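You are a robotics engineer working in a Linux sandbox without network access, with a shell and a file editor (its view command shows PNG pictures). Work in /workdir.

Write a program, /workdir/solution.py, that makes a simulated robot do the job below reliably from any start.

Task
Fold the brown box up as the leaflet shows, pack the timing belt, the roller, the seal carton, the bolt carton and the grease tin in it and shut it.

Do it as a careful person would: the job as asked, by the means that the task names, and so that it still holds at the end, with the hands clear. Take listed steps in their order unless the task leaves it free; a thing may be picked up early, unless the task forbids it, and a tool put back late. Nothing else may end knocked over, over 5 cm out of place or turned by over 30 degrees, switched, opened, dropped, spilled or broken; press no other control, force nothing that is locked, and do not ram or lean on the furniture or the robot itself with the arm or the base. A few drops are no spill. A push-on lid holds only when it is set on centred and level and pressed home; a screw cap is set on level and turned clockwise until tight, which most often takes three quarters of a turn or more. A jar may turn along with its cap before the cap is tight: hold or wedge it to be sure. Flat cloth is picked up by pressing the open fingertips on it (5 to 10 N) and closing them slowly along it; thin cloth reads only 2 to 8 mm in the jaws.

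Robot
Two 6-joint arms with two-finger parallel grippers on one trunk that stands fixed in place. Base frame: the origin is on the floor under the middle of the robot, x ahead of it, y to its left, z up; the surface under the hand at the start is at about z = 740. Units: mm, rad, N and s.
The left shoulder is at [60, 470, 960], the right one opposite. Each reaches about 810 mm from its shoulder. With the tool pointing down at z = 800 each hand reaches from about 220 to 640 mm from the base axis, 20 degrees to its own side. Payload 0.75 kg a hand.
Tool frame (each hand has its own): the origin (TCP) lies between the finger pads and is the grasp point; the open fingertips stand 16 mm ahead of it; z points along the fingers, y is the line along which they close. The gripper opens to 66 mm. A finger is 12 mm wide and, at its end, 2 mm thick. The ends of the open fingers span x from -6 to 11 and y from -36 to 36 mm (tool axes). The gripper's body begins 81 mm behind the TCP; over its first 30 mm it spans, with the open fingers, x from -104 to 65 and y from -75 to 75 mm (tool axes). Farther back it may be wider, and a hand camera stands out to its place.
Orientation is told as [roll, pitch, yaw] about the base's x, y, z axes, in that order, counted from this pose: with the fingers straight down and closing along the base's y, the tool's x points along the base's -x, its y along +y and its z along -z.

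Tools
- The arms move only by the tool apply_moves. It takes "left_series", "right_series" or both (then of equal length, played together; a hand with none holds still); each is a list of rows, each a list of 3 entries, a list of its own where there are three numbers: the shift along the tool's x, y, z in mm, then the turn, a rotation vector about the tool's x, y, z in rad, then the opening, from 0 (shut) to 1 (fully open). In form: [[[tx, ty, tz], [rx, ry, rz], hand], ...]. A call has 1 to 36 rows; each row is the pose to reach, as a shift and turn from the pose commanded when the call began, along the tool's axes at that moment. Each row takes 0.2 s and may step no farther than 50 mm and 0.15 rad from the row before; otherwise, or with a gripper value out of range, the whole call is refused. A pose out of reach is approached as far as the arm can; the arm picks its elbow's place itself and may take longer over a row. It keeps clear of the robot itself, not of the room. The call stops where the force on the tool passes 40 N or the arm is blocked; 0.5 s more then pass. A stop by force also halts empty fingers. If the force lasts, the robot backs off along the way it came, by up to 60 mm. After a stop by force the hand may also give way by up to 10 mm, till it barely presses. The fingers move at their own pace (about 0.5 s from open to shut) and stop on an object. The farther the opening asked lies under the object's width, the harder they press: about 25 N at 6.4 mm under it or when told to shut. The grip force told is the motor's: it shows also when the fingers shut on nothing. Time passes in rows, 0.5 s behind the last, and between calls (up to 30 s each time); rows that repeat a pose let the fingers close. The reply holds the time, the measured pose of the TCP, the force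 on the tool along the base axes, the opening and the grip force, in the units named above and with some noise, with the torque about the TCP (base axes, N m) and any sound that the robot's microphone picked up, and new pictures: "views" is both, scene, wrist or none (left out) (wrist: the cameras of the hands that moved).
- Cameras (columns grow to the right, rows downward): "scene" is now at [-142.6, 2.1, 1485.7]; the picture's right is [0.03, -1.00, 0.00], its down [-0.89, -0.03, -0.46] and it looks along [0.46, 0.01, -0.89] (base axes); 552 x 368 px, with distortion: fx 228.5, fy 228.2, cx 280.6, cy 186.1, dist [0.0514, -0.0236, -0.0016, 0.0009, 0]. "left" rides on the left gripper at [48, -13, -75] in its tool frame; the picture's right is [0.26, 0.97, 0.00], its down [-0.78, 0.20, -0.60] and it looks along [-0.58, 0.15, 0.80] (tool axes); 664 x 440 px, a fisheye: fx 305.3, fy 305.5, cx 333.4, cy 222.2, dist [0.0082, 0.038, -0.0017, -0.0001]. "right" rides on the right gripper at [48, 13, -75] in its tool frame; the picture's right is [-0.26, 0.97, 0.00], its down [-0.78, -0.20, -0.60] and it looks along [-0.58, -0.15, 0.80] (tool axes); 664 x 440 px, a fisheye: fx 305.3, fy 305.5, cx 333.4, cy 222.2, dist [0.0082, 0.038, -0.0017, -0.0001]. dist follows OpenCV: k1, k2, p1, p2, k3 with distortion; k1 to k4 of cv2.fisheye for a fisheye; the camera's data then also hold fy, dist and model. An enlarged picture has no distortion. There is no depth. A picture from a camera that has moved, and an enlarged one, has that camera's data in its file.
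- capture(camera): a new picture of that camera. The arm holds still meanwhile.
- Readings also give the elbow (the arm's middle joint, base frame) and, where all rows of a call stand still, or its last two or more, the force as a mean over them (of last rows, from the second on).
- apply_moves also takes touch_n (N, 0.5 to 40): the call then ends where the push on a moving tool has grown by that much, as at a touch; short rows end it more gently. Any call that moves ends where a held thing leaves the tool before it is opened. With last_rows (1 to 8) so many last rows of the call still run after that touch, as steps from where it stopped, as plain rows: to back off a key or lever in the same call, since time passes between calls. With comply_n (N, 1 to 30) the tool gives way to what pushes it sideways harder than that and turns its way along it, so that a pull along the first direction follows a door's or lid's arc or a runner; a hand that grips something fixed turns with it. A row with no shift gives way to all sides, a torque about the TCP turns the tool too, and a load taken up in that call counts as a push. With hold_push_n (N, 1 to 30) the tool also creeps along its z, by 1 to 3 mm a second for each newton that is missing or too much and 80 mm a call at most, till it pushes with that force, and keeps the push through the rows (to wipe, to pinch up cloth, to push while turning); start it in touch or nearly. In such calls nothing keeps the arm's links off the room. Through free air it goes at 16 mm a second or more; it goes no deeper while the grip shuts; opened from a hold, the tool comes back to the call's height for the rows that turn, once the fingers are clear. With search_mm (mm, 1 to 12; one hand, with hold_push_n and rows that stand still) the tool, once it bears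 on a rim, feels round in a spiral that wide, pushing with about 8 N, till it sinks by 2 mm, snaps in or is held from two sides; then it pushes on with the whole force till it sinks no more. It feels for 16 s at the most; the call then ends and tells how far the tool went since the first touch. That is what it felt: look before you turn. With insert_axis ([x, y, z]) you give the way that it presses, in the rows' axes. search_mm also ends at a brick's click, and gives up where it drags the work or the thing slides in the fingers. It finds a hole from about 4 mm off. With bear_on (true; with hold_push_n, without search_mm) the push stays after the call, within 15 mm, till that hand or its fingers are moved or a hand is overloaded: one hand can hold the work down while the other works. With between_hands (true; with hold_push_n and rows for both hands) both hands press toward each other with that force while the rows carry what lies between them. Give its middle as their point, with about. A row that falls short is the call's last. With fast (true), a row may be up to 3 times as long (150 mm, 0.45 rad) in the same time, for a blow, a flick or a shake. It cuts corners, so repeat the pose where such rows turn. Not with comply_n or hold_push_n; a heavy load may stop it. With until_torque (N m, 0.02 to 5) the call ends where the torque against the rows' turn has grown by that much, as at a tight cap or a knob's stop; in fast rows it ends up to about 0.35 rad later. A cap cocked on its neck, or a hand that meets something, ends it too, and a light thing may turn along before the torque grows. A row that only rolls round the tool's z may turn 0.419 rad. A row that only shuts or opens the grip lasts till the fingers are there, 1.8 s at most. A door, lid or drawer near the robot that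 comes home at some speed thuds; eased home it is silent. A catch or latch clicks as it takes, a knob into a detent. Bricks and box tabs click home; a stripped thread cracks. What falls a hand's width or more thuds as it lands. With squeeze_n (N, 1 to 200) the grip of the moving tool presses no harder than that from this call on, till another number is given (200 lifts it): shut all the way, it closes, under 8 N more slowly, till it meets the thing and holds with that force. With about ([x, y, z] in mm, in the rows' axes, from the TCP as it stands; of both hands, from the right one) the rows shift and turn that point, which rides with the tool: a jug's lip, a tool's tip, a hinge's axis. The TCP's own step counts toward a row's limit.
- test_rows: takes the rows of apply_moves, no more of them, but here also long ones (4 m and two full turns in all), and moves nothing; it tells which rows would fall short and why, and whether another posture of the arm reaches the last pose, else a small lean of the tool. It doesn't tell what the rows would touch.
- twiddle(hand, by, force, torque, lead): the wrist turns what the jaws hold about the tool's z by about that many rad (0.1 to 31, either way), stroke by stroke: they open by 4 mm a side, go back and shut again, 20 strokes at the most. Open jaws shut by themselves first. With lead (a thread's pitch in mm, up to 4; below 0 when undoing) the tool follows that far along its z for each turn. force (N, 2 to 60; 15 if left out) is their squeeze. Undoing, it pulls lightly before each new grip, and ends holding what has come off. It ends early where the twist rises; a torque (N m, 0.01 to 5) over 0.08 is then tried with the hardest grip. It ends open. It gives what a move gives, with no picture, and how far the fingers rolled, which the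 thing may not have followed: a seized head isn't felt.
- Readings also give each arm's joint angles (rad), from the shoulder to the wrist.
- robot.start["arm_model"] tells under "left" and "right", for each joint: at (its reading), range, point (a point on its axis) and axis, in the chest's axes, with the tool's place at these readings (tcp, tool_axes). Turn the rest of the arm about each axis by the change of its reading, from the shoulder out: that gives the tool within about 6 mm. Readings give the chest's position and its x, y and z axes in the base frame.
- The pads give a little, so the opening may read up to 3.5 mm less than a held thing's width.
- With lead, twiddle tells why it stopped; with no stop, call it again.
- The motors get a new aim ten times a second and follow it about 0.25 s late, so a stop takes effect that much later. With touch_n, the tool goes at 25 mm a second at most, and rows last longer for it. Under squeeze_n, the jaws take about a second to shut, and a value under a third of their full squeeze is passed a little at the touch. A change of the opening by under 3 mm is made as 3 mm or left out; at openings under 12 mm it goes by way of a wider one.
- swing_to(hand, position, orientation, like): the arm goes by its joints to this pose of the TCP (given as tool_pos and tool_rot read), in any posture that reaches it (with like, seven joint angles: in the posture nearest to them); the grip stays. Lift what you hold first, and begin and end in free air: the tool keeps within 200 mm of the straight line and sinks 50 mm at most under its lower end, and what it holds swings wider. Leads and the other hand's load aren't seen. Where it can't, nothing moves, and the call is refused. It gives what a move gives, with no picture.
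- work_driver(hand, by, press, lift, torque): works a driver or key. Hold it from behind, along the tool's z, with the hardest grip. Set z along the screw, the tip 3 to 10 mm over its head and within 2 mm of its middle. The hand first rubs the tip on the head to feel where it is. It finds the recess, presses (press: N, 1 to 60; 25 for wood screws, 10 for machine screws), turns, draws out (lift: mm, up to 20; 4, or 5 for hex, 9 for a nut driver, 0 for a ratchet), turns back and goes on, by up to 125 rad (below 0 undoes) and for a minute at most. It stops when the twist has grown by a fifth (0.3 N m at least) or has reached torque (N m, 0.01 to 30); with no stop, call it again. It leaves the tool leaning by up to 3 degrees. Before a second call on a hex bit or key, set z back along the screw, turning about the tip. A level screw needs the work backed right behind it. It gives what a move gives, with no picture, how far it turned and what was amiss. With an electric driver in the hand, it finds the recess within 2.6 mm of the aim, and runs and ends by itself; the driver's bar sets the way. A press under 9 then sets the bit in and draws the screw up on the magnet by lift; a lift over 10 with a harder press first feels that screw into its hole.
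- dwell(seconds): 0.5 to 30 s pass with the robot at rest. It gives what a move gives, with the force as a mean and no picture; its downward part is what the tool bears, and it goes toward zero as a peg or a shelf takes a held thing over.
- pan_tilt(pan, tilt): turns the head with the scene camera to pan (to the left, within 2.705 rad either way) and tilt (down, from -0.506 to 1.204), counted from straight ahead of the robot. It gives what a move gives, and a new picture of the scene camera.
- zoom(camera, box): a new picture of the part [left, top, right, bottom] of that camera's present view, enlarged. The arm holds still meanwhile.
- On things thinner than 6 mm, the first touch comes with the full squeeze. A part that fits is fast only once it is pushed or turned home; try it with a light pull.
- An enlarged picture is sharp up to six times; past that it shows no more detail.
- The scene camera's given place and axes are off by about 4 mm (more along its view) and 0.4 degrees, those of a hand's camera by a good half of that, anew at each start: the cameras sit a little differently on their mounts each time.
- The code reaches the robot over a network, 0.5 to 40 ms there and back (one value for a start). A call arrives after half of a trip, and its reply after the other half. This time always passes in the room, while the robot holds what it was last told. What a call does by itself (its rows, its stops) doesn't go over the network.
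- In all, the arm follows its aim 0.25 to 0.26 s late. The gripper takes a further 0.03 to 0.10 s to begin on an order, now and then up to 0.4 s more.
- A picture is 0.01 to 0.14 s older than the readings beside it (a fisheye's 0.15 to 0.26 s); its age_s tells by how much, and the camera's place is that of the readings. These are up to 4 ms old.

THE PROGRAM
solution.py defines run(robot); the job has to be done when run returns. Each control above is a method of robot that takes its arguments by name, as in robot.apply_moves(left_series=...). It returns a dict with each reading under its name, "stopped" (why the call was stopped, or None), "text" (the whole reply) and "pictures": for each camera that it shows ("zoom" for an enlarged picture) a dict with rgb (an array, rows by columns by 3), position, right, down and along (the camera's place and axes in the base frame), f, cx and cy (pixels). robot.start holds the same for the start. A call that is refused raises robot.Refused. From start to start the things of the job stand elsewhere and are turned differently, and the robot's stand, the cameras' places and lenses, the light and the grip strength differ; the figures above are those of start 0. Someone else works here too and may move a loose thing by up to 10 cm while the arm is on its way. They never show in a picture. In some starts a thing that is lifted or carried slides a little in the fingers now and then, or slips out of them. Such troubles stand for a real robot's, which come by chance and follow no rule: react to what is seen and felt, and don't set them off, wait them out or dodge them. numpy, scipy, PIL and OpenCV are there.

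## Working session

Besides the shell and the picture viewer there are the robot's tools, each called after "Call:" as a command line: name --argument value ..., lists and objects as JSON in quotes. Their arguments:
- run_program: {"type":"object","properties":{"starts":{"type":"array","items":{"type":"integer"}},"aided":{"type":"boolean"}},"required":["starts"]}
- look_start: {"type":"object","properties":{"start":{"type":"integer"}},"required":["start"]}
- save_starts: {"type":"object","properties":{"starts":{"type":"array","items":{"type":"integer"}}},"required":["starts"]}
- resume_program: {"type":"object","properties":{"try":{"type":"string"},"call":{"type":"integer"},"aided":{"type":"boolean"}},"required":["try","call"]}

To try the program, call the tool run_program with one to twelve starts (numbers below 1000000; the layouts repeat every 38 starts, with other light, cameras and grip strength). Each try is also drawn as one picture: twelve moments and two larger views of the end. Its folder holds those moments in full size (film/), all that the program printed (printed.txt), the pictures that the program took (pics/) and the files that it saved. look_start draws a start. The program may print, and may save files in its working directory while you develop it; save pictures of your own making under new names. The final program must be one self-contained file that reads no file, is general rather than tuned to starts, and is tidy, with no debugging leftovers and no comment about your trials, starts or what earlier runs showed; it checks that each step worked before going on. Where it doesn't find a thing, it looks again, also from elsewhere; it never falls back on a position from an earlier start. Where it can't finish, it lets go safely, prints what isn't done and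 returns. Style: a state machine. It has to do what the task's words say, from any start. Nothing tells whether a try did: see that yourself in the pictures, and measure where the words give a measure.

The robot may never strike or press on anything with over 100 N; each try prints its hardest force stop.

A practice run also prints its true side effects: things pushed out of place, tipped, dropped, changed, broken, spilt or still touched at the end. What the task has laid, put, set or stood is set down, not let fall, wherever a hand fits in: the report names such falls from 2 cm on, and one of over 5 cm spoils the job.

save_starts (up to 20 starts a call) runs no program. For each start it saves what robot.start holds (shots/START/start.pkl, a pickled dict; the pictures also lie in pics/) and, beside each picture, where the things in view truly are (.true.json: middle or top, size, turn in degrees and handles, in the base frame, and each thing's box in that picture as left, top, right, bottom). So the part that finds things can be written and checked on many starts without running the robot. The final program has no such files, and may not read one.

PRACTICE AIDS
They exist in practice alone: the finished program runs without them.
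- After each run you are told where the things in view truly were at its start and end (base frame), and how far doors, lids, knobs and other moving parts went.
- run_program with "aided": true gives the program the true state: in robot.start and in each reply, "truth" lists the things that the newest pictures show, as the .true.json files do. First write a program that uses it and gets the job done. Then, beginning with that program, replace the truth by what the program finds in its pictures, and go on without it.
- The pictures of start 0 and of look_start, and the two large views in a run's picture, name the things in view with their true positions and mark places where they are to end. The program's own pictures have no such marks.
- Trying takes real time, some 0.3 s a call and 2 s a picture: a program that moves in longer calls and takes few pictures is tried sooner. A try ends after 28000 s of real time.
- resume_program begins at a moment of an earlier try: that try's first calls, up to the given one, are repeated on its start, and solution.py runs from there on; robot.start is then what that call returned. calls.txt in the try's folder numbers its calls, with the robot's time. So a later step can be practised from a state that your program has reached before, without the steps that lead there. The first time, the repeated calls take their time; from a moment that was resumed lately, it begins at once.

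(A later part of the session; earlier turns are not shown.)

```bash
cd /workdir; cat src/p2_arms.py
```

```text
# ------------------------------------------------------------------------------------------- the arms

UPPER_ARM, ELBOW_BEND, FOREARM, WRIST = np.hypot(59.55, 300), np.arctan2(59.55, 300), 300.0, 200.0
JOINT_LOW = np.array([-3.03, -1.79, 0.25, -3.0, 0.03, -3.0])
JOINT_HIGH = np.array([3.03, 1.2, 3.08, 3.0, 2.15, 3.0])
COMPLIANCE = np.array([15, 3.3, 3.8, 11, 4.5, 80]) * 1e-3     # rad per N m
LAG_UP = np.array([2, 6, 6, 2, 1, 3]) * 1e-3                  # how far a joint stays behind its aim, rising
LAG_DOWN = np.array([-2, -19, -6, -2, -6, -2]) * 1e-3         # and falling
FINGERS_DOWN = np.diag([-1.0, 1.0, -1.0])
OPEN = 66.0
PLATFORM_EDGE, PLATFORM_TOP = 185.0, 813.0
OWN_BODY = [block((-400, -700, 600), (PLATFORM_EDGE, 700, PLATFORM_TOP)),
            block((0, 410, 800), (120, 530, 1000)), block((0, -530, 800), (120, -410, 1000))]

HAND_SPHERES = np.array([(-2, y, -83, 21) for y in (-57, -29, 0, 29, 57)]
                        + [(x, 0, -113, 28) for x in (-10, -40, -68, -92)]
                        + [(50, 0, -80, 24), (0, 0, -150, 38), (0, 0, -195, 42)], float)
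FINGER_SPHERES = np.array([(-14, 14, -48, 15), (10, 14, -48, 15), (0, 9, -24, 14), (2, 6, -5, 9), (3, 2, 10, 6)], float)

# A pose on a straight way: a fingertip's place, the tool's axes, the opening, the force to exert, the rows to take.
Way = namedtuple('Way', 'tip axes opening push rows', defaults=(ZERO, None))
# One row: the true joint angles wanted, the lag and push allowed for, the opening, the joint angles to ask for.
Row = namedtuple('Row', 'joints lag push opening order')


def fingertip(opening, finger=0):
    """The tip of the finger on the tool's +y or -y side (1, -1), or the point between both (0)."""
    return np.array([3.4, finger * opening / 2, 16.0])


class Arm:
    """One soft arm, steered by its true pose: the joints' zero errors, friction and give are allowed for."""

    def __init__(self, body, name):
        self.body, self.name = body, name
        self.sign = 1.0 if name == 'right' else -1.0
        self.shoulder = np.array([60.0, -self.sign * 470, 960.0])
        self.offsets = np.zeros(6)
        self.load = np.zeros((0, 4))
        self.sent = self.reading()
        self.row = Row(self.joints(), (LAG_UP + LAG_DOWN) / 2, ZERO, self.width, None)

    # ---- kinematics

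    def forward(self, q):
        """The tool's place and axes, the elbow and the wrist."""
        swing = yaw(self.sign * q[0])
        elbow = self.shoulder + swing @ pitch(q[1] + ELBOW_BEND)[:, 2] * UPPER_ARM
        forearm = swing @ pitch(q[1] + q[2])
        wrist = elbow + forearm[:, 2] * FOREARM
        axes = forearm @ yaw(self.sign * q[3]) @ pitch(q[4]) @ yaw(self.sign * q[5])
        return wrist + axes[:, 2] * WRIST, axes, elbow, wrist

    def inverse(self, place, axes):
        wrist = place - axes[:, 2] * WRIST - self.shoulder
        cosine = np.clip((wrist @ wrist - UPPER_ARM ** 2 - FOREARM ** 2) / (2 * UPPER_ARM * FOREARM), -1, 1)
        bend, swing = np.arccos(cosine), np.arctan2(wrist[1], wrist[0])
        lift = (np.arctan2(np.hypot(*wrist[:2]), wrist[2])
                - np.arctan2(FOREARM * np.sin(bend), UPPER_ARM + FOREARM * cosine))
        m = (yaw(swing) @ pitch(lift + bend)).T @ axes
        return np.array([self.sign * swing, lift - ELBOW_BEND, bend + ELBOW_BEND,
                         self.sign * np.arctan2(m[1, 2], m[0, 2]), np.arccos(np.clip(m[2, 2], -1, 1)),
                         self.sign * np.arctan2(m[2, 1], -m[2, 0])])

    def solve(self, way, finger=0):
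        q = self.inverse(way.tip - way.axes @ fingertip(way.opening, finger), way.axes)
        return q if np.all((q > JOINT_LOW) & (q < JOINT_HIGH)) else None

    def jacobian(self, q):
        place, axes, elbow, wrist = self.forward(q)
        swing = yaw(self.sign * q[0])
        forearm = swing @ pitch(q[1] + q[2])
        joint_axes = np.array([self.sign * UP, swing[:, 1], swing[:, 1], self.sign * forearm[:, 2],
                               (forearm @ yaw(self.sign * q[3]))[:, 1], self.sign * axes[:, 2]])
        levers = place - np.array([self.shoulder, self.shoulder, elbow, wrist, wrist, wrist])
        return np.c_[np.cross(joint_axes, levers) / 1000, joint_axes].T

    def spheres(self, q=None, opening=None):
        """Spheres (x, y, z, radius) that cover the hand, what it carries and the arm."""
        place, axes, elbow, wrist = self.forward(self.row.joints if q is None else q)
        finger = FINGER_SPHERES + (0, (self.row.opening if opening is None else opening) / 2, 0, 0)
        hand = np.vstack([finger, finger * (1, -1, 1, 1), HAND_SPHERES, self.load])
        hand[:, :3] = hand[:, :3] @ axes.T + place
        links = np.vstack([np.linspace(wrist, elbow, 7)[1:], np.linspace(elbow, self.shoulder, 7)[1:4]])
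        return np.vstack([hand, np.c_[links, np.full(len(links), 38)]])

    # ---- readings

    @property
    def other(self):
        return self.body.left if self is self.body.right else self.body.right

    @property
    def width(self):
        return min(OPEN, self.body.last[f'{self.name}_grip_width'])

    @property
    def squeeze(self):
        return self.body.last[f'{self.name}_grasp_force']

    @property
    def force(self):
        return np.array(self.body.last.get(f'{self.name}_mean force', self.body.last[f'{self.name}_ft_force']))

    @property
    def axes(self):
        return self.forward(self.row.joints)[1]

    def reading(self):
        about_x, about_y, about_z = self.body.last[f'{self.name}_tool_rot']
        return (np.array(self.body.last[f'{self.name}_tool_pos'], float),
                yaw(about_z) @ pitch(about_y) @ roll(about_x) @ FINGERS_DOWN)

    def joints(self):
        q = np.delete(self.body.last[f'{self.name}_joint angles'], 2)
        (place, axes), (rough_place, rough_axes) = self.reading(), self.forward(q)[:2]
        j = self.jacobian(q)
        error = np.r_[(place - rough_place) / 1000, rotation_vector(axes @ rough_axes.T)]
        return q + np.linalg.solve(j.T @ j + 1e-4 * np.eye(6), j.T @ error) + self.offsets

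    def tip(self, finger=0):
        place, axes = self.forward(self.joints())[:2]
        return place + axes @ fingertip(self.width, finger)

    def set_offsets(self, offsets):
        self.row = self.row._replace(joints=self.row.joints + offsets - self.offsets)
        self.offsets = offsets

    # ---- planning

    def line(self, ways, finger=0, step=25, turn=0.1):
        """Rows that take a fingertip straight from pose to pose."""
        q, lag, push, opening, _ = self.row
        place, axes = self.forward(q)[:2]
        tip, rows = place + axes @ fingertip(opening, finger), []
        for way in ways:
            spin = rotation_vector(axes.T @ way.axes)
            count = way.rows or int(np.ceil(max(
                1, np.linalg.norm(way.tip - tip) / step, np.linalg.norm(spin) / turn,
                np.linalg.norm(way.push - push) / 6, abs(finger * (way.opening - opening)) / 6)))
            for u in np.arange(1, count + 1) / count:
                now = Way(tip + u * (way.tip - tip), axes @ rotation(u * spin),
                          opening + u * (way.opening - opening), push + u * (way.push - push))
                goal = self.solve(now, finger)
                if goal is None or np.abs(goal - q).max() > 1.5:
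                    raise Trouble(f'a pose is out of the {self.name} hand\'s reach')
                lag, q = np.clip(lag + 4 * (goal - q), LAG_DOWN, LAG_UP), goal
                lever = now.axes @ fingertip(now.opening, finger) / 1000
                torque = self.jacobian(q).T @ np.r_[now.push, np.cross(lever, now.push)]
                rows.append(Row(q, lag, now.push, now.opening, q - self.offsets + lag + COMPLIANCE * torque))
            tip, axes, opening, push = way[:4]
        return rows

    def clearance(self, q, opening, solids):
        spheres = self.spheres(q, opening)
        return min(solids.distance(spheres), sphere_gap(spheres, self.other.spheres()))

    def ease(self, ways, solids, finger=0, room=20):
        """How far a run of poses keeps from the joints' limits and from obstacles: 1 is ample, 0 is not at all."""
        limits, free, before = 1.0, 1.0, None
        for way in ways:
            q = self.solve(way, finger)
            if q is None or (before is not None and np.abs(q - before).max() > 2):
                return -9.0
            limits = min(limits, min(*(q - JOINT_LOW), *(JOINT_HIGH - q), q[2] - JOINT_LOW[2] - 0.15) / 0.3)
            free, before = min(free, self.clearance(q, way.opening, solids) / room), q
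        return 0.9 * min(limits, free) + 0.1 * max(limits, free)

    def between(self, a, b, fine=1):
        stride = np.linalg.norm(self.forward(a)[0] - self.forward(b)[0])
        return np.linspace(a, b, 1 + int(np.ceil(fine * max(1, np.abs(b - a).sum() / 0.2, stride / 35))))[1:]

    def route(self, goal, opening, solids, margin):
        """Joint angles to pass on a free way to `goal`, found by growing a tree from each end."""
        start, random = self.row.joints, np.random.default_rng(0)
        ends = [(q, self.clearance(q, opening, solids)) for q in (start, goal)]

        def free(a, b):
            return all(self.clearance(q, opening, solids)
                       > min(margin, *(room - 2 + 20 * np.abs(q - end)[:3].sum() for end, room in ends))
                       for q in random.permutation(self.between(a, b, 2)))

        if free(start, goal):
            return [goal]
        trees = [[start]], [[goal]]
        for n in range(500):
            spread = min(1.0, 0.15 + n / 120)
            q = start + np.clip(random.uniform(-0.3, 1.3), 0, 1) * (goal - start)
            q = q + spread * random.normal((-0.1, -0.3, 0, 0, 0, 0), (0.25, 0.2, 0.25, 0.3, 0.3, 0.4))
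            q = np.clip(q, JOINT_LOW + 0.12, JOINT_HIGH - 0.05)
            if self.clearance(q, opening, solids) < margin / 2:
                continue
            joined = []
            for tree in trees:
                nearest = min(tree, key=lambda path: np.abs(path[-1] - q) @ (3, 3, 3, 1, 1, 0.5))
                branch = next((path for path in (tree[0], nearest) if free(path[-1], q)), None)
                if branch:
                    tree.append(branch + [q])
                    joined.append(tree[-1])
            if len(joined) == 2:
                return joined[0][1:] + joined[1][-2::-1]
        raise Trouble(f'no free way for the {self.name} hand')

    # ---- moving

    def move(self, *ways, finger=0, step=25, turn=0.1, **options):
        if not self.body.play({self: self.line(ways, finger, step, turn)}, **options):
            self.body.play({self: self.line(ways[-1:], finger, step, turn)}, **options)

    def shift(self, by, opening=None, push=ZERO, rows=None, **options):
        """Move from where the hand truly is, keeping its orientation."""
        opening = self.row.opening if opening is None else opening
        self.move(Way(self.tip() + by, self.axes, opening, push, rows), **options)

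    def travel(self, way, solids, finger=0, margin=15):
        """Go to a pose through free air."""
        goal = self.solve(way, finger)
        if goal is None:
            raise Trouble(f'a pose is out of the {self.name} hand\'s reach')
        q, rows = self.row.joints, []
        for corner in self.route(goal, max(way.opening, self.width), solids, margin):
            lag = np.clip(self.row.lag + 4 * (corner - q), LAG_DOWN, LAG_UP)
            rows += [Row(p, lag, ZERO, way.opening, p - self.offsets + lag) for p in [*self.between(q, corner), corner]]
            q = corner
        self.body.play({self: rows})

    def wait(self, seconds, **options):
        self.body.play({self: [self.row._replace(order=None)] * max(1, round(seconds / 0.2))}, **options)

    def settle(self, tip, finger=0):
        """Trim the push until the fingertip, in free air, is at `tip`; returns the push that this takes."""
        for _ in range(4):
            error = tip - self.tip(finger)
            if np.linalg.norm(error) < 1:
                break
            j = self.jacobian(self.row.joints)[:3]
            push = self.row.push + np.linalg.solve(1000 * (j * COMPLIANCE) @ j.T + 0.5 * np.eye(3), error)
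            self.move(Way(tip, self.axes, self.row.opening, push, 1), finger=finger)
        return self.row.push

    def descend(self, way, levels, finger=0):
        """Go down toward a pose by stages, taking up the arm's error on the way; returns the pose to ask for."""
        bias = np.zeros(3)
        for stage, level in enumerate(levels):
            self.move(way._replace(tip=way.tip + level * UP + bias), finger=finger, step=10)
            error = way.tip + level * UP - self.tip(finger)
            if stage and error[2] < -9:
                raise Trouble(f'the {self.name} hand came down on something')
            bias += 0.8 * error
        return way._replace(tip=way.tip + bias)

    def bear(self, way, force, finger=0):
        """Come down on something and push until the motors report this force; returns the push that this takes."""
        push = way.push - 0.6 * force * UP
        self.move(way._replace(push=push), way._replace(push=push, rows=3), finger=finger, step=5)
        push = push - np.clip(force - self.force[2], 0, 0.6 * force) * UP
        self.move(way._replace(push=push), finger=finger)
        return push


class Body:
    """Both arms and the link to the robot."""

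    def __init__(self, robot):
        self.robot, self.last, self.clicks = robot, robot.start, 0
        self.left, self.right = self.arms = Arm(self, 'left'), Arm(self, 'right')

    def play(self, plans, **options):
        """Run rows on one arm or both. False: card slid out of the fingers. Any other stop raises Trouble."""
        series = {arm: self.fill(arm, rows) for arm, rows in plans.items()}
        length = max(map(len, series.values()))
        for first in range(0, length, 36):
            part = {arm: (steps + steps[-1:] * length)[first:min(first + 36, length)] for arm, steps in series.items()}
            for arm, steps in part.items():
                start, axes = arm.sent
                options[f'{arm.name}_series'] = [
                    [(axes.T @ (place - start)).tolist(), rotation_vector(axes.T @ turned).tolist(),
                     float(np.clip(row.opening / OPEN, 0, 1))] for (place, turned), row in steps]
            self.last = self.robot.apply_moves(**options)
            for arm, steps in part.items():
                arm.sent, arm.row = steps[-1]
            self.clicks += sum(line.count('click') for line in self.last['text'].split('\n') if 'heard' in line)
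            if self.last['stopped'] or 'out of reach' in self.last['text']:
                return self.halted(series)
        return True

    @staticmethod
    def fill(arm, rows):
        """The tool poses to ask for, with more of them wherever a row would be too long."""
        (place, axes), steps = arm.sent, []
        for row in rows:
            goal, goal_axes = (place, axes) if row.order is None else arm.forward(row.order)[:2]
            spin = rotation_vector(axes.T @ goal_axes)
            count = 1 + int(max(np.linalg.norm(goal - place) / 48, np.linalg.norm(spin) / 0.145))
            steps += [((place + u * (goal - place), axes @ rotation(u * spin)), row)
                      for u in np.arange(1, count + 1) / count]
            place, axes = goal, goal_axes
        return steps

    def halted(self, moving):
        """After a stop the robot counts from where the hands are, so a hand that was pressing is told again."""
        stopped, slipped = self.last['stopped'], 'held thing' in self.last['text']
        pressing = {arm: [arm.row._replace(order=arm.inverse(*arm.sent))] * 2 for arm in self.arms if arm not in moving}
        for arm in self.arms if stopped else moving:
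            arm.sent = arm.reading()
            if arm in moving or not slipped:
                arm.row = arm.row._replace(joints=arm.joints(), push=ZERO)
        if not slipped:
            raise Trouble(f'a move was stopped: {stopped or "out of reach"}')
        if pressing and not self.play(pressing):
            self.play(pressing)
        if any(len(arm.load) for arm in moving):
            raise Trouble('a part slipped out of the fingers')
        return False
```

```bash
cd /workdir; cat src/p4_bench.py; cat dev/dbg.py; cat dev/x2.py
```

```text
# ------------------------------------------------------------------------------------------- the bench

WORK_LOW, WORK_HIGH = np.array([215, -640]), np.array([840, 640])
TABLE_TOP = block((0, -1500, 600), (1500, 1500, TABLE))


class Bench:
    """What is known about the table and the things on it, and the ways of looking at them."""

    def __init__(self, body):
        self.body = body
        self.errors = {'scene': np.zeros(6), 'left': np.zeros(12), 'right': np.zeros(12)}
        self.overview = self.box = self.leaflet = self.floor_plan = None
        self.furniture = [*OWN_BODY, block((520, -1500, 600), (1500, 1500, 1100))]
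        self.items, self.bent = {}, set()

    def solids(self, box=False):
        """The furniture and the items, and on request the table and the box."""
        solids = self.furniture + [item.solid() for item in self.items.values()]
        return Solids(solids + ([TABLE_TOP, *self.box.solids()] if box else []))

    # ---- pictures

    def zoom(self, points):
        """An enlarged view of these points from the head."""
        pixels, size = self.overview.pixels(np.array(points, float)), self.overview.free.shape[::-1]
        frame = np.r_[np.maximum(pixels.min(0) - 4, 0), np.minimum(pixels.max(0) + 4, size)]
        picture = self.body.robot.zoom(camera='scene', box=frame.astype(int).tolist())['pictures']['zoom']
        return View(picture, self.errors['scene'], self.body.arms)

    def zoom_table(self, low, high):
        return self.zoom(list(product((low[0], high[0]), (low[1], high[1]), (TABLE, TABLE + 30))))

    def zoom_box(self):
        corners = np.vstack(self.box.corners())
        return self.zoom([*corners, *(self.box.at(x, y, 0) for x in (-200, 200) for y in (-260, 430))])

    def wrist(self, arm):
        arm.wait(0.4, views='wrist')
        return View(self.body.last['pictures'][arm.name], self.errors[arm.name], self.body.arms, arm)

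    # ---- the room

    def survey(self):
        """Find the leaflet, the blank, the items and the free parts of the table."""
        picture = self.body.robot.pan_tilt(pan=0.0, tilt=0.95)['pictures']['scene']
        self.overview = View(picture, self.errors['scene'], self.body.arms)
        view = self.zoom_table((180, -450), (760, 450))
        self.box, agreement = fit_box([view], search_box(view, Box(400, -80, 0)))
        if agreement < 0.9:
            raise Trouble('the blank is not in view')
        self.leaflet = find_leaflet(view)
        self.find_items()
        self.map_table()

    def map_table(self):
        plan = Patch(self.overview, (200, -800), (900, 800), 4, is_table)
        things = plan.cover(self.box.corners() + [item.corners() for item in self.items.values()])
        plan.marked |= cv2.dilate(things, np.ones((7, 7))) > 0
        self.floor_plan, (foot, middle) = plan, self.leaflet
        x, y = plan.ground[:, 0, 0], plan.ground[0, :, 1]
        bare = plan.marked[(x > max(foot - 330, 280)) & (x < foot + 120)].mean(0)
        right = y[(y < -400) & (bare < 0.5)].max(initial=-800)
        left = y[(y > middle + 350) & (bare < 0.85)].min(initial=800)
        self.furniture = [
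            *OWN_BODY,
            block((0, -215, 0), (60, 215, 310), pitch(np.radians(26)), np.array([foot, middle, TABLE])),
            block((foot + 40, middle - 215, TABLE), (foot + 300, middle + 215, TABLE + 80)),
            block((foot + 260, -1500, 0), (1500, 1500, 2000)),
            block((0, -1500, 0), (1500, min(right - 90, -620), 970)),
            block((250, left, 0), (1500, 1500, TABLE + 35)),
            block((foot - 120, left + 100, 0), (1500, 1500, TABLE + 320))]

    def spot(self, view, names=KINDS, low=WORK_LOW, high=WORK_HIGH):
        """Note the items that a view shows; returns their names."""
        sheet = np.r_[self.leaflet, TABLE] + [(x, y, z) for x, z in ((0, 0), (135, 280)) for y in (-205, 205)]
        found = {name: find_item(view, name, low, high, sheet) for name in names}
        for name, item in found.items():
            if item:
                self.items[name] = item
                item.foot += self.in_box(item) * CARD * (view.place - item.foot) / (view.place[2] - TABLE)
        return [name for name in found if found[name]]

    def find_items(self, names=KINDS):
        """Look over the table from the head, part by part, until these items are found; returns the missing ones."""
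        missing = list(names)
        parts = [(WORK_LOW, (WORK_HIGH[0], -150)), ((WORK_LOW[0], 100), WORK_HIGH), ((200, -300), (700, 300))]
        if len(missing) == 1 and missing[0] in self.items:
            foot = self.items[missing[0]].foot[:2]
            parts.insert(0, (foot - 150, foot + 150))
        for low, high in parts:
            if missing:
                found = self.spot(self.zoom_table(low, high), missing)
                missing = [name for name in missing if name not in found]
        return missing

    def wall_gap(self, item):
        """How far an item keeps from the walls, inside the box."""
        flat = self.box.local(item.corners())[:, :2]
        return min((flat - (-100, -83.5)).min(), ((100, 90) - flat).min())

    def in_box(self, item):
        return self.wall_gap(item) > -6

    def contents(self):
        return [item for item in self.items.values() if self.in_box(item)]

    # ---- the box

    def look(self, *loose, arm=None):
        """Measure the box's place and creases from the head, and from a hand too if one is given."""
        views = [self.zoom_box()] + ([self.wrist(arm)] if arm else [])
        for view, item in product(views, self.contents()):
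            view.hide(item.corners(-3))
        box, agreement = fit_box(views, self.box, loose, self.bent)
        if agreement < 0.9:
            views[0] = self.zoom_table((180, -500), (760, 500))
            box, agreement = max((box, agreement), fit_box(views, search_box(views[0], self.box), loose, self.bent),
                                 fit_box(views, self.box, {*loose, *self.bent}), key=lambda fit: fit[1])
        if agreement < 0.8:
            raise Trouble('the box does not look as expected')
        self.move_box(box)
        self.bent.update(loose)
        return views[0]

    def move_box(self, box):
        """Note where the box is now; what lies in it goes along."""
        for item in self.contents():
            item.foot, item.turn = box.at(*self.box.local(item.foot)), item.turn + box.place[2] - self.box.place[2]
        self.box = box

    def expect(self, **angles):
        self.box = self.box.changed(angles={name.replace('_', ' '): angle for name, angle in angles.items()})




# ======== debug add-on
import pickle as _pk, glob as _gl, time as _tm, sys as _sys
np.set_printoptions(precision=1, suppress=True, linewidth=200)
_SEEN = {}; _N = [0]; _LOOKS = []; _JOB = []
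STOP_AT = None
def _tn(n):
    n = n.replace('near', 'left').replace('far', 'right').replace('wing', 'lid wing')
    return 'brown box ' + ('lid flap' if n == 'flap' else n)
def _short(n): return ''.join(w[0] for w in n.split()) if n not in ('flap','far wing') else {'flap':'flap','far wing':'fwg'}[n]
class _R:
    def __init__(s, r): s.r = r; s.start = r.start; s.Refused = r.Refused; s.now = {}; s.clock = r.start['clock']; s.note(r.start)
    def note(s, rep):
        s.now = {t['name']: t for t in rep.get('truth', [])}; _SEEN.update(s.now); s.clock = rep.get('clock', s.clock)
    def __getattr__(s, k):
        def call(**kw):
            rep = getattr(s.r, k)(**kw); _N[0] += 1; s.note(rep)
            if k == 'apply_moves' and globals().get('FILM') and _N[0] >= FILM: s.note(s.r.zoom(camera='scene', box=[130, 90, 400, 290])); _N[0] += 1
            if k == 'apply_moves':
                for l in rep['text'].split('\n'):
                    if l.startswith(('stopped', 'heard')) or 'out of reach' in l: print(f'   NOTE[{_N[0]}]', l.replace('; the commanded pose is now the measured one','').replace(' (the readings are from after the stop)','')[:200], _where())
            return rep
        return call
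def _where():
    f = _sys._getframe(); out = []
    while f:
        if f.f_code.co_name not in ('_where','call','play','_play','move','run','attempt','_attempt','<module>','_run_code','_run_module_as_main','_w'): out.append(f'{f.f_code.co_name}:{f.f_lineno}')
        f = f.f_back
    return ' '.join(out[:3])
def _true_box(now):
    if 'brown box' not in now: return None
    c = now['brown box']; A = [(0, 0)]; P = [c['centre'][:2]]
    for n, p in (('left side', (-101.5, 0)), ('right side', (101.5, 0)), ('front wall', (0, -91.6)), ('back wall', (0, 91.6))):
        if 'brown box ' + n in now: A.append(p); P.append(now['brown box ' + n]['pivot'][:2])
    A = np.array(A, float); P = np.array(P, float); a = A - A.mean(0); p = P - P.mean(0); y0 = np.radians(c['yaw'])
    y = np.arctan2((a[:, 0] * p[:, 1] - a[:, 1] * p[:, 0]).sum() + 3000 * np.sin(y0), (a * p).sum() + 3000 * np.cos(y0))
    return np.r_[P.mean(0) - yaw(y)[:2, :2] @ A.mean(0), y]
def _angs(names=None):
    now = _JOB[0].body.robot.now
    return ' '.join(f"{_short(n)}={now[_tn(n)]['now']:.0f}" for n in (names or PANELS) if _tn(n) in now and 'now' in now[_tn(n)] and (names or abs(now[_tn(n)]['now']) > 1.5))
_fit = fit_box; _LAST = {}
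def fit_box(views, box, loose=(), bent=()):
    out = _fit(views, box, loose, bent); _LAST.update(views=views, box=box, loose=tuple(loose), bent=tuple(bent), q=out[1]); return out
_look = Bench.look; _vinit = View.__init__
def _vi(s, picture, *a):
    _vinit(s, picture, *a); s.rgb = picture['rgb']; s.gain = None
View.__init__ = _vi
def look(s, *loose, arm=None):
    before = s.box
    try: return _look(s, *loose, arm=arm)
    finally:
        r = s.body.robot; tb = _true_box(_SEEN); b = s.box; k = len(_LOOKS); _LOOKS.append(0)
        tr = {n: _SEEN[_tn(n)]['now'] for n in PANELS if 'now' in _SEEN.get(_tn(n), {})}
        show = [n for n in PANELS if n in loose or abs(b.angles[n] - tr.get(n, b.angles[n])) > 6]
        print(f'  look{k}[{_N[0]}] {arm.name[0] if arm else "s"} q={_LAST["q"]:.2f} at', b.place * (1, 1, 57.3), 'err', None if tb is None else (b.place - tb) * (1, 1, 57.3),
              *[f'{_short(n)}={b.angles[n]:.0f}/{tr.get(n, np.nan):.0f}' for n in show])
        V = [dict(name=v.name, rgb=cv2.imencode('.png', v.rgb)[1], place=v.place, axes=v.axes, focal=v.focal, centre=v.centre, lens=v.lens, free=cv2.imencode('.png', np.uint8(v.free))[1]) for v in _LAST['views']]
        _pk.dump(dict(views=V, place=before.place, angles=before.angles, loose=loose, bent=_LAST['bent'], true=(tb, tr), got=(b.place, b.angles)), open(f'look{k:03d}.pkl', 'wb'))
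Bench.look = look
_spot = Bench.spot
def spot(s, view, names=KINDS, *a):
    found = _spot(s, view, names, *a)
    if len(names) == 1:
        n = list(names)[0]; t = _SEEN.get(n)
        print(f'  spot {view.name[0]} {n}', *((s.items[n].foot, None if t is None else np.r_[s.items[n].foot[:2] - t['centre'][:2], (np.degrees(s.items[n].turn) - t['yaw'] + 45) % 90 - 45]) if found else ('MISSING', t and (t['centre'], t.get('tilt')))))
    return found
Bench.spot = spot
def _wrap(cls, name, show):
    f = getattr(cls, name)
    def _w(s, *a, **k):
        out = f(s, *a, **k); print(f'  {name}[{_N[0]}]', show(s, out, *a, **k)); return out
    setattr(cls, name, _w)
_wrap(Carrying, 'plan', lambda s, o, item, goals: (item.name, round(o[0], 2), o[1] and o[1].name, o[2] and tuple(o[2]), o[3] and o[3].foot))
for _n in ('steady', 'swing_lid', 'tuck_flap', 'lift_lid', 'roll_front', 'press'): _wrap(Folding, _n, lambda s, o, arm, *a, **k: f'w={arm.width:.1f} ' + _angs())
_wrap(Hands, 'drag', lambda s, o, goal: goal.place)
_wrap(Carrying, 'tug', lambda s, o, item, b: item.foot)
_wrap(Bench, 'map_table', lambda s, o: (s.leaflet, [(b.centre + b.half * (1, 1, 1))[1].round() for b in s.furniture[-3:-2]], [(b.centre - b.half)[1].round() for b in s.furniture[-2:-1]], {k[:4]: v.foot[:2].round().tolist() for k, v in s.items.items()}, {k: np.r_[e[:3], np.degrees(e[6:])] for k, e in s.errors.items() if e.any()}))
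_play0 = Body.play
def _play(s, plans, **o):
    want = {a: rows[-1] for a, rows in plans.items()}
    try: return _play0(s, plans, **o)
    finally:
        out = [f'{_N[0]} {_where()}']
        for a in s.arms:
            row = want.get(a, a.row); P, A = a.forward(row.joints)[:2]; w = P + A @ fingertip(0)
            if a in want or row.push.any(): out.append(f"| {a.name[0]}{'*' if a in want else ' '} at {(w - (0, 0, TABLE)).round()} err {(a.tip() - w).round(1)} push {row.push.round()} F {np.array(s.last[a.name + '_ft_force']).round()} w {a.width:.1f}/{row.opening:.0f} g {a.squeeze:.0f}")
        with open('moves.txt', 'a') as f: f.write(' '.join(out) + ' # ' + _angs() + '\n')
Body.play = _play
def _state(job):
    b = job.bench; plain = lambda v: {k: x for k, x in v.__dict__.items() if k not in ('view', 'body', 'kind')}
    return dict(arms=[dict(offsets=a.offsets, sent=a.sent, row=tuple(a.row)) for a in job.body.arms], todo=list(job.todo), errors=b.errors, bent=set(b.bent), leaflet=b.leaflet,
                box=b.box and (b.box.place, b.box.angles), furniture=[tuple(x) for x in b.furniture], items=[(i.name, i.foot, i.turn) for i in b.items.values()],
                overview=b.overview and {k: v for k, v in plain(b.overview).items() if k not in ('colours', 'rgb')}, plan=b.floor_plan and plain(b.floor_plan), last={k: v for k, v in job.body.last.items() if k != 'pictures'}, n=_N[0], seen=dict(_SEEN))
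def _restore(job, d):
    b = job.bench
    for a, x in zip(job.body.arms, d['arms']): a.offsets, a.sent, a.row = x['offsets'], x['sent'], Row(*x['row'])
    job.todo = [s for s in job.states if list(job.states).index(s) >= list(job.states).index(globals().get('FROM') or d['todo'][0])]
    b.errors, b.bent, b.leaflet = d['errors'], d['bent'], d['leaflet']; b.box = Box(*d['box'][0], d['box'][1]); b.furniture = [Solid(*x) for x in d['furniture']]
    b.items = {i[0]: Item(*i) for i in d['items']}; b.overview = View.__new__(View); b.overview.__dict__.update(d['overview']); b.floor_plan = Patch.__new__(Patch); b.floor_plan.__dict__.update(d['plan'])
    job.body.last = d['last']; _N[0] = d['n']; _SEEN.update(d['seen'])
_attempt0 = Job.attempt
def _attempt(s, state):
    s.right.wait(0.2); L = s.body.last
    print(f'== {state} @call {_N[0]} t={L["clock"]:.0f}')
    _pk.dump(_state(s), open(f"st_{L['clock']:.1f}_{L['right_tool_pos'][0]:.0f}.pkl", 'wb'))
    if state == STOP_AT or sum(s.failures.values()) >= MAX_FAIL: return 'end'
    return _attempt0(s, state)
Job.attempt = _attempt
MAX_FAIL = 4
def run(robot):
    r = _R(robot); job = Job(r); _JOB.append(job)
    if r.clock > 1:
        fs = sorted(_gl.glob('/workdir/runs/*/st_*.pkl'), key=lambda f: (-abs(float(f.split('st_')[1].split('_')[0]) - r.clock), f)); _restore(job, _pk.load(open(fs[-1], 'rb'))); print('restored', fs[-1], r.clock)
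    if globals().get('RESYNC'):
        for a in job.body.arms:
            P = np.array([280., -a.sign * 500, 1036]); job.body.last = r.swing_to(hand=a.name, position=P.tolist(), orientation=[0, 0, 0]); a.sent = P, FINGERS_DOWN
            a.row = a.row._replace(joints=a.joints(), push=ZERO)
    try: (globals().get('EXP') or Job.run)(job)
    finally: print('final', _angs()); print(' ' * 2500)
def EXP(job):
    job.park(); job.bench.look(); job.hold(job.left, 45, EX, 40, 8, 26)
    job.peer(job.right, -140, 'inner wall'); job.roll_front(job.right, 55)
    job.lift_off(job.right, opening=40)
```

```bash
cd /workdir; ls runs | tail -12; for r in runs/09[2-4]*; do echo $r; tail -14 $r/moves.txt | cut -c1-260; done; cat dev/log.sh dev/last.sh dev/mv.sh
```

```text
086_start13
087_start13
088_start13
089_start13
090_start0
090_start12
090_start19
090_start5
091_start0
092_start0
093_start12
094_start19
runs/092_start0
375 trial:37 EXP:43 | l  at [393.  -9.   7.] err [ 0.3 -1.  -1. ] push [  0.   0. -20.] F [-3.  2. 24.] w 66.0/66 g 0 | r* at [ 515. -123.   29.] err [ -0.8  -5.2 -10.8] push [0. 0. 0.] F [ 0.  0. -1.] w 66.0/66 g 0 # fs=8
376 travel:508 peer:1150 EXP:42 | l  at [393.  -9.   7.] err [ 0.2 -1.  -0.9] push [  0.   0. -20.] F [-1.  2. 22.] w 66.0/66 g 0 | r* at [ 389. -147.   90.] err [ 0.9 -4.7 -3.5] push [0. 0. 0.] F [ 4.  3. -2.] w 66.0/66 g 0 # fs=8
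378 wait:511 wrist:983 look:1056 | l  at [393.  -9.   7.] err [ 0.2 -1.  -0.9] push [  0.   0. -20.] F [-1.  1. 22.] w 66.0/66 g 0 | r* at [ 389. -147.   90.] err [ 0.8 -4.7 -3.5] push [0. 0. 0.] F [ 3.  2. -1.] w 66.0/66 g 0 # fs=8
379 travel:508 approach:1101 trial:16 | l  at [393.  -9.   7.] err [ 0.4 -1.  -1. ] push [  0.   0. -20.] F [-2.  2. 22.] w 66.0/66 g 0 | r* at [ 515. -123.   37.] err [-0.2 -4.6 -6.1] push [0. 0. 0.] F [-6. -4.  1.] w 66.0/66 g 0 # fs=8
380 approach:1103 trial:16 EXP:43 | l  at [393.  -9.   7.] err [ 0.4 -0.9 -1. ] push [  0.   0. -20.] F [-1.  1. 21.] w 66.0/66 g 0 | r* at [ 515. -123.   13.] err [-1.7 -6.4 -7.5] push [0. 0. 0.] F [-5. -3.  3.] w 65.8/66 g 0 # fs=8
381 trial:18 EXP:43 | l  at [393.  -9.   7.] err [ 0.7 -0.9 -1.2] push [  0.   0. -20.] F [ 1. -2. 18.] w 66.0/66 g 0 | r* at [ 515. -123.    4.] err [ 0.3 -5.7  0.1] push [  0.   0. -10.] F [-8. -5. 24.] w 63.5/66 g 0 # fs=8
382 trial:18 EXP:43 | l  at [393.  -9.   7.] err [ 0.6 -0.9 -1.2] push [  0.   0. -20.] F [-1.  3. 22.] w 66.0/66 g 0 | r* at [ 515. -123.    5.] err [ 0.2 -5.1 -0.3] push [  0.   0. -10.] F [-2. -2. 15.] w 66.0/66 g 0 # fs=8
383 trial:21 EXP:43 | l  at [393.  -9.   7.] err [ 0.5 -1.  -1.1] push [  0.   0. -20.] F [-1.  3. 23.] w 66.0/66 g 0 | r* at [ 511. -123.    2.] err [ 5.9 -5.5  1.3] push [  0.   0. -10.] F [-2. -1. 10.] w 58.3/59 g 0 # fs=8
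384 trial:23 EXP:43 | l  at [393.  -9.   7.] err [ 0.5 -1.  -1.1] push [  0.   0. -20.] F [-1.  1. 21.] w 66.0/66 g 0 | r* at [ 511. -122.    2.] err [ 6.2 -5.6  1.1] push [  0.   0. -18.] F [ 0.  0. 15.] w 58.6/58 g 0 # fs=8
385 trial:25 EXP:43 | l  at [393.  -9.   7.] err [ 0.4 -1.  -1.1] push [  0.   0. -20.] F [-3.  3. 23.] w 66.0/66 g 0 | r* at [ 509. -122.    2.] err [ 6.4 -5.6  1.3] push [-10.   0. -18.] F [10. -3. 15.] w 51.3/49 g 5 # fs=8
386 trial:32 EXP:43 | l  at [393.  -9.   7.] err [ 0.1 -1.2 -1. ] push [  0.   0. -20.] F [-3.  2. 23.] w 66.0/66 g 0 | r* at [ 507. -122.   13.] err [ 4.6 -6.2 -0. ] push [-10.   0. -18.] F [16.  3. 13.] w 49.3/48 g 5 # fs=33
388 trial:35 EXP:43 | l  at [393.  -9.   7.] err [ 0.2 -1.1 -1.1] push [  0.   0. -20.] F [ 1. -0. 19.] w 66.0/66 g 0 | r* at [ 513. -123.   15.] err [ 3.3 -5.8 -0. ] push [  0.   0. -10.] F [-7. -6. 20.] w 65.2/66 g 0 # fs=11
389 trial:36 EXP:43 | l  at [393.  -9.   7.] err [ 0.1 -1.1 -1.1] push [  0.   0. -20.] F [-1.  3. 23.] w 66.0/66 g 0 | r* at [ 515. -123.   24.] err [ 1.5 -3.6 -5.3] push [0. 0. 0.] F [-5. -3.  2.] w 65.8/66 g 0 # fs=11
390 trial:37 EXP:43 | l  at [393.  -9.   7.] err [ 0.1 -1.1 -1.1] push [  0.   0. -20.] F [-1.  3. 24.] w 66.0/66 g 0 | r* at [ 515. -123.   29.] err [ -1.9  -3.8 -10.3] push [0. 0. 0.] F [ 2. -0. -2.] w 66.0/66 g 0 # fs=8
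runs/093_start12
368 trial:37 EXP:43 | l  at [392.  -7.   7.] err [ 1.1 -1.3 -0.1] push [  0.   0. -21.] F [-2.  3. 24.] w 66.0/66 g 0 | r* at [ 517. -116.   29.] err [-0.2 -0.6 -4.9] push [0. 0. 0.] F [ 0.  0. -3.] w 66.0/66 g 0 # 
369 travel:508 peer:1150 EXP:42 | l  at [392.  -7.   7.] err [ 1.1 -1.3 -0.1] push [  0.   0. -21.] F [-2.  2. 23.] w 66.0/66 g 0 | r* at [ 392. -145.   90.] err [ 2.6 -0.   1.1] push [0. 0. 0.] F [ 4.  4. -1.] w 66.0/66 g 0 # 
371 wait:511 wrist:983 look:1056 | l  at [392.  -7.   7.] err [ 1.1 -1.3 -0.1] push [  0.   0. -21.] F [-1.  1. 22.] w 66.0/66 g 0 | r* at [ 392. -145.   90.] err [ 2.5 -0.1  1.2] push [0. 0. 0.] F [ 4.  2. -2.] w 66.0/66 g 0 # 
372 travel:508 approach:1101 trial:16 | l  at [392.  -7.   7.] err [ 1.1 -1.3 -0.1] push [  0.   0. -21.] F [-2.  2. 23.] w 66.0/66 g 0 | r* at [ 517. -116.   37.] err [1.  1.5 0.7] push [0. 0. 0.] F [-7. -4.  1.] w 66.0/66 g 0 # 
373 approach:1103 trial:16 EXP:43 | l  at [392.  -7.   7.] err [ 1.1 -1.3 -0.1] push [  0.   0. -21.] F [-1.  2. 24.] w 66.0/66 g 0 | r* at [ 517. -116.   13.] err [1.2 0.9 2. ] push [0. 0. 0.] F [1. 0. 1.] w 66.0/66 g 0 # 
374 trial:18 EXP:43 | l  at [392.  -7.   7.] err [ 1.3 -1.2 -0.2] push [  0.   0. -21.] F [ 1. -1. 19.] w 66.0/66 g 0 | r* at [ 517. -116.    4.] err [ 0.2 -0.   1.1] push [  0.   0. -10.] F [-2. -2. 17.] w 64.2/66 g 0 # 
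375 trial:18 EXP:43 | l  at [392.  -7.   7.] err [ 1.2 -1.3 -0.2] push [  0.   0. -21.] F [-1.  1. 22.] w 66.0/66 g 0 | r* at [ 517. -116.    5.] err [-0.6  0.1  0.2] push [  0.   0. -10.] F [3. 2. 9.] w 66.0/66 g 0 # 
376 trial:21 EXP:43 | l  at [392.  -7.   7.] err [ 1.2 -1.3 -0.1] push [  0.   0. -21.] F [-3.  3. 25.] w 66.0/66 g 0 | r* at [ 513. -116.    2.] err [ 3.  -0.3  1. ] push [  0.   0. -10.] F [-2. -3.  4.] w 59.0/59 g 1 # 
377 trial:23 EXP:43 | l  at [392.  -7.   7.] err [ 1.2 -1.3 -0.1] push [  0.   0. -21.] F [-0.  0. 21.] w 66.0/66 g 0 | r* at [ 513. -116.    2.] err [ 3.7 -0.4  0.8] push [  0.   0. -14.] F [5. 4. 9.] w 58.5/58 g 0 # 
378 trial:25 EXP:43 | l  at [392.  -7.   7.] err [ 1.1 -1.3 -0.1] push [  0.   0. -21.] F [-2.  3. 23.] w 66.0/66 g 0 | r* at [ 511. -116.    2.] err [ 1.6 -0.1  1.1] push [-14.   0. -14.] F [16.  1. 10.] w 59.0/49 g 5 # 
379 trial:32 EXP:43 | l  at [392.  -7.   7.] err [ 1.  -1.4 -0.1] push [  0.   0. -21.] F [-2.  2. 24.] w 66.0/66 g 0 | r* at [ 511. -116.    9.] err [ 0.7 -0.3  1.1] push [-14.   0. -14.] F [16.  1. 12.] w 58.2/49 g 4 # fs=15
381 trial:35 EXP:43 | l  at [392.  -7.   7.] err [ 1.1 -1.3 -0.1] push [  0.   0. -21.] F [-1. -1. 20.] w 66.0/66 g 0 | r* at [ 516. -116.   10.] err [-1.8  0.6  0.2] push [  0.   0. -10.] F [-6. -4. 15.] w 65.8/66 g 1 # 
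382 trial:36 EXP:43 | l  at [392.  -7.   7.] err [ 1.  -1.4 -0.1] push [  0.   0. -21.] F [-3.  3. 24.] w 66.0/66 g 0 | r* at [ 517. -116.   24.] err [ 2.6 -0.1  0.8] push [0. 0. 0.] F [-5. -4.  1.] w 65.5/66 g 0 # 
383 trial:37 EXP:43 | l  at [392.  -7.   7.] err [ 1.1 -1.4 -0.1] push [  0.   0. -21.] F [-1.  3. 23.] w 66.0/66 g 0 | r* at [ 517. -116.   29.] err [-0.1 -0.6 -4.6] push [0. 0. 0.] F [ 0.  1. -1.] w 66.0/66 g 0 # 
runs/094_start19
422 roll_front:1358 EXP:3 | l  at [404.  -2.   7.] err [-1.2 -1.7 -1. ] push [  0.   0. -23.] F [-2.  2. 23.] w 7.4/8 g 0 | r* at [ 461. -133.   23.] err [ 2.9 -0.3  3. ] push [ 0. -3. -4.] F [-4. -0.  8.] w 44.9/44 g 2 # fw=88 wt=98 iw=37 fs=90 ffe=90 fbe=88 
424 roll_front:1358 EXP:3 | l  at [404.  -2.   7.] err [-1.3 -1.9 -1. ] push [  0.   0. -23.] F [-2.  2. 23.] w 7.4/8 g 0 | r* at [ 461. -134.   22.] err [2.7 3.9 4.6] push [ 0. -2. -2.] F [-4. -1.  6.] w 28.1/27 g 1 # fw=88 wt=97 iw=46 fs=90 ffe=90 fbe=88 ns=
426 roll_front:1358 EXP:3 | l  at [404.  -2.   7.] err [-1.2 -2.1 -0.9] push [  0.   0. -23.] F [-4.  5. 28.] w 7.4/8 g 0 | r* at [ 461. -135.   26.] err [ 2.3  3.1 -0.1] push [-0.  3.  0.] F [-2. -4. -3.] w 17.6/5 g 33 # fw=89 wt=97 iw=62 fs=90 ffe=90 fbe=88 
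428 roll_front:1361 EXP:3 | l  at [404.  -2.   7.] err [-1.2 -2.1 -0.9] push [  0.   0. -23.] F [-3.  3. 23.] w 7.4/8 g 0 | r* at [ 461. -127.    8.] err [0.5 3.5 3.5] push [0. 0. 0.] F [-2. -2.  3.] w 39.8/40 g 0 # fw=88 wt=95 iw=49 fs=90 ffe=90 fbe=88 ns=90 
430 roll_front:1364 EXP:3 | l  at [404.  -2.   7.] err [-0.6 -1.7 -1. ] push [  0.   0. -23.] F [-2.  4. 26.] w 7.4/8 g 0 | r* at [ 461. -132.    8.] err [1.8 1.4 2.6] push [0. 0. 0.] F [-0. -0. -2.] w 19.5/0 g 25 # fw=89 wt=84 iw=81 fs=90 ffe=90 fbe=88 ns=90 
432 wait:511 roll_front:1365 EXP:3 | l  at [404.  -2.   7.] err [-0.7 -1.5 -1.1] push [  0.   0. -23.] F [-2.  3. 27.] w 7.4/8 g 0 | r* at [ 461. -132.    8.] err [ 2.4 -1.7  2.8] push [0. 0. 0.] F [-1. -2. -2.] w 13.7/0 g 22 # fw=89 wt=72 iw=101 fs=90 ffe=90 
434 roll_front:1364 EXP:3 | l  at [404.  -2.   7.] err [-0.6 -1.9 -1. ] push [  0.   0. -23.] F [-1.  1. 23.] w 7.4/8 g 0 | r* at [ 461. -132.   13.] err [ 2.6 -4.1 -2.3] push [ 0. -8.  0.] F [ 5. 11. -1.] w 8.2/0 g 32 # fw=90 wt=70 iw=110 fs=90 ffe=90 fbe=88 
436 wait:511 roll_front:1365 EXP:3 | l  at [404.  -2.   7.] err [-0.7 -2.1 -1. ] push [  0.   0. -23.] F [ 0.  0. 24.] w 7.4/8 g 0 | r* at [ 461. -132.   13.] err [ 2.6 -4.4 -2.3] push [ 0. -8.  0.] F [ 4. 10. -3.] w 8.2/0 g 32 # fw=90 wt=70 iw=110 fs=90 ffe=9
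438 roll_front:1367 EXP:3 | l  at [404.  -2.   7.] err [-0.7 -2.1 -1. ] push [  0.   0. -23.] F [-1.  1. 24.] w 7.4/8 g 0 | r* at [ 464. -136.   11.] err [-0.1 -0.3 -0.1] push [0. 0. 0.] F [ 0.  1. -4.] w 8.2/0 g 32 # fw=90 wt=70 iw=110 fs=90 ffe=90 fbe=88 ns=
440 roll_front:1367 EXP:3 | l  at [404.  -2.   7.] err [-0.6 -2.1 -1. ] push [  0.   0. -23.] F [ 0.  0. 23.] w 7.4/8 g 0 | r* at [ 464. -136.   11.] err [ 0.1 -0.1 -0.1] push [  0.   0. -10.] F [6. 4. 7.] w 8.2/0 g 32 # fw=90 wt=70 iw=110 fs=90 ffe=90 fbe=88 
442 roll_front:1367 EXP:3 | l  at [404.  -2.   7.] err [-0.3 -2.3 -0.6] push [  0.   0. -23.] F [ 0.  1. 23.] w 7.4/8 g 0 | r* at [ 464. -136.   11.] err [ 0.1  0.  -0.1] push [  0.   0. -18.] F [-1.  0.  7.] w 8.2/0 g 32 # fw=90 wt=70 iw=110 fs=90 ffe=90 fbe=
444 roll_front:1367 EXP:3 | l  at [404.  -2.   7.] err [-0.3 -2.3 -0.6] push [  0.   0. -23.] F [ 0. -1. 22.] w 7.4/8 g 0 | r* at [ 464. -136.   11.] err [ 0.  -0.1 -0.1] push [  0.   0. -24.] F [ 2.  2. 15.] w 8.2/0 g 32 # fw=90 wt=70 iw=110 fs=90 ffe=90 fbe=
446 roll_front:1367 EXP:3 | l  at [404.  -2.   7.] err [-0.2 -2.3 -0.6] push [  0.   0. -23.] F [ 0.  0. 22.] w 7.4/8 g 0 | r* at [ 464. -136.   11.] err [ 0.1 -0.1 -0.1] push [  0.   0. -30.] F [ 2.  2. 20.] w 8.2/0 g 32 # fw=90 wt=70 iw=110 fs=90 ffe=90 fbe=
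448 lift_off:1108 EXP:4 | l  at [404.  -2.   7.] err [-0.3 -2.3 -0.6] push [  0.   0. -23.] F [-1.  4. 24.] w 7.4/8 g 0 | r* at [ 464. -137.   80.] err [ 2.2 -1.8 -2.3] push [0. 0. 0.] F [ 0.  0. -3.] w 40.2/40 g 0 # fw=90 wt=75 iw=104 fs=90 ffe=90 fbe=88 ns=9
# log.sh RUN_startN [width]: compact log
grep -v '^ *$' /workdir/runs/$1/printed.txt | sed -E 's/ at \[[^]]*\] err (\[[^]]*\]|None)//; s/\(the readings.*//; s/  +/ /g; s/the force on the tool passed its limit/force/' | cut -c1-${2:-130}
d=$(ls -d /workdir/runs/* | tail -1); echo $d; grep -v '^ *$' $d/printed.txt | cut -c1-${1:-200}
# mv.sh run first last [pattern to drop]
awk -v a=$2 -v b=$3 '$1>=a && $1<=b' /workdir/runs/$1/moves.txt | grep -v -E "${4:-travel|wait}" | sed -E 's/\| [lr]  at [^|]*//; s/\. / /g; s/\.\]/]/g; s/ +/ /g; s/ [a-z_]+:[0-9]+ \|/ |/' | cut -c1-200
```

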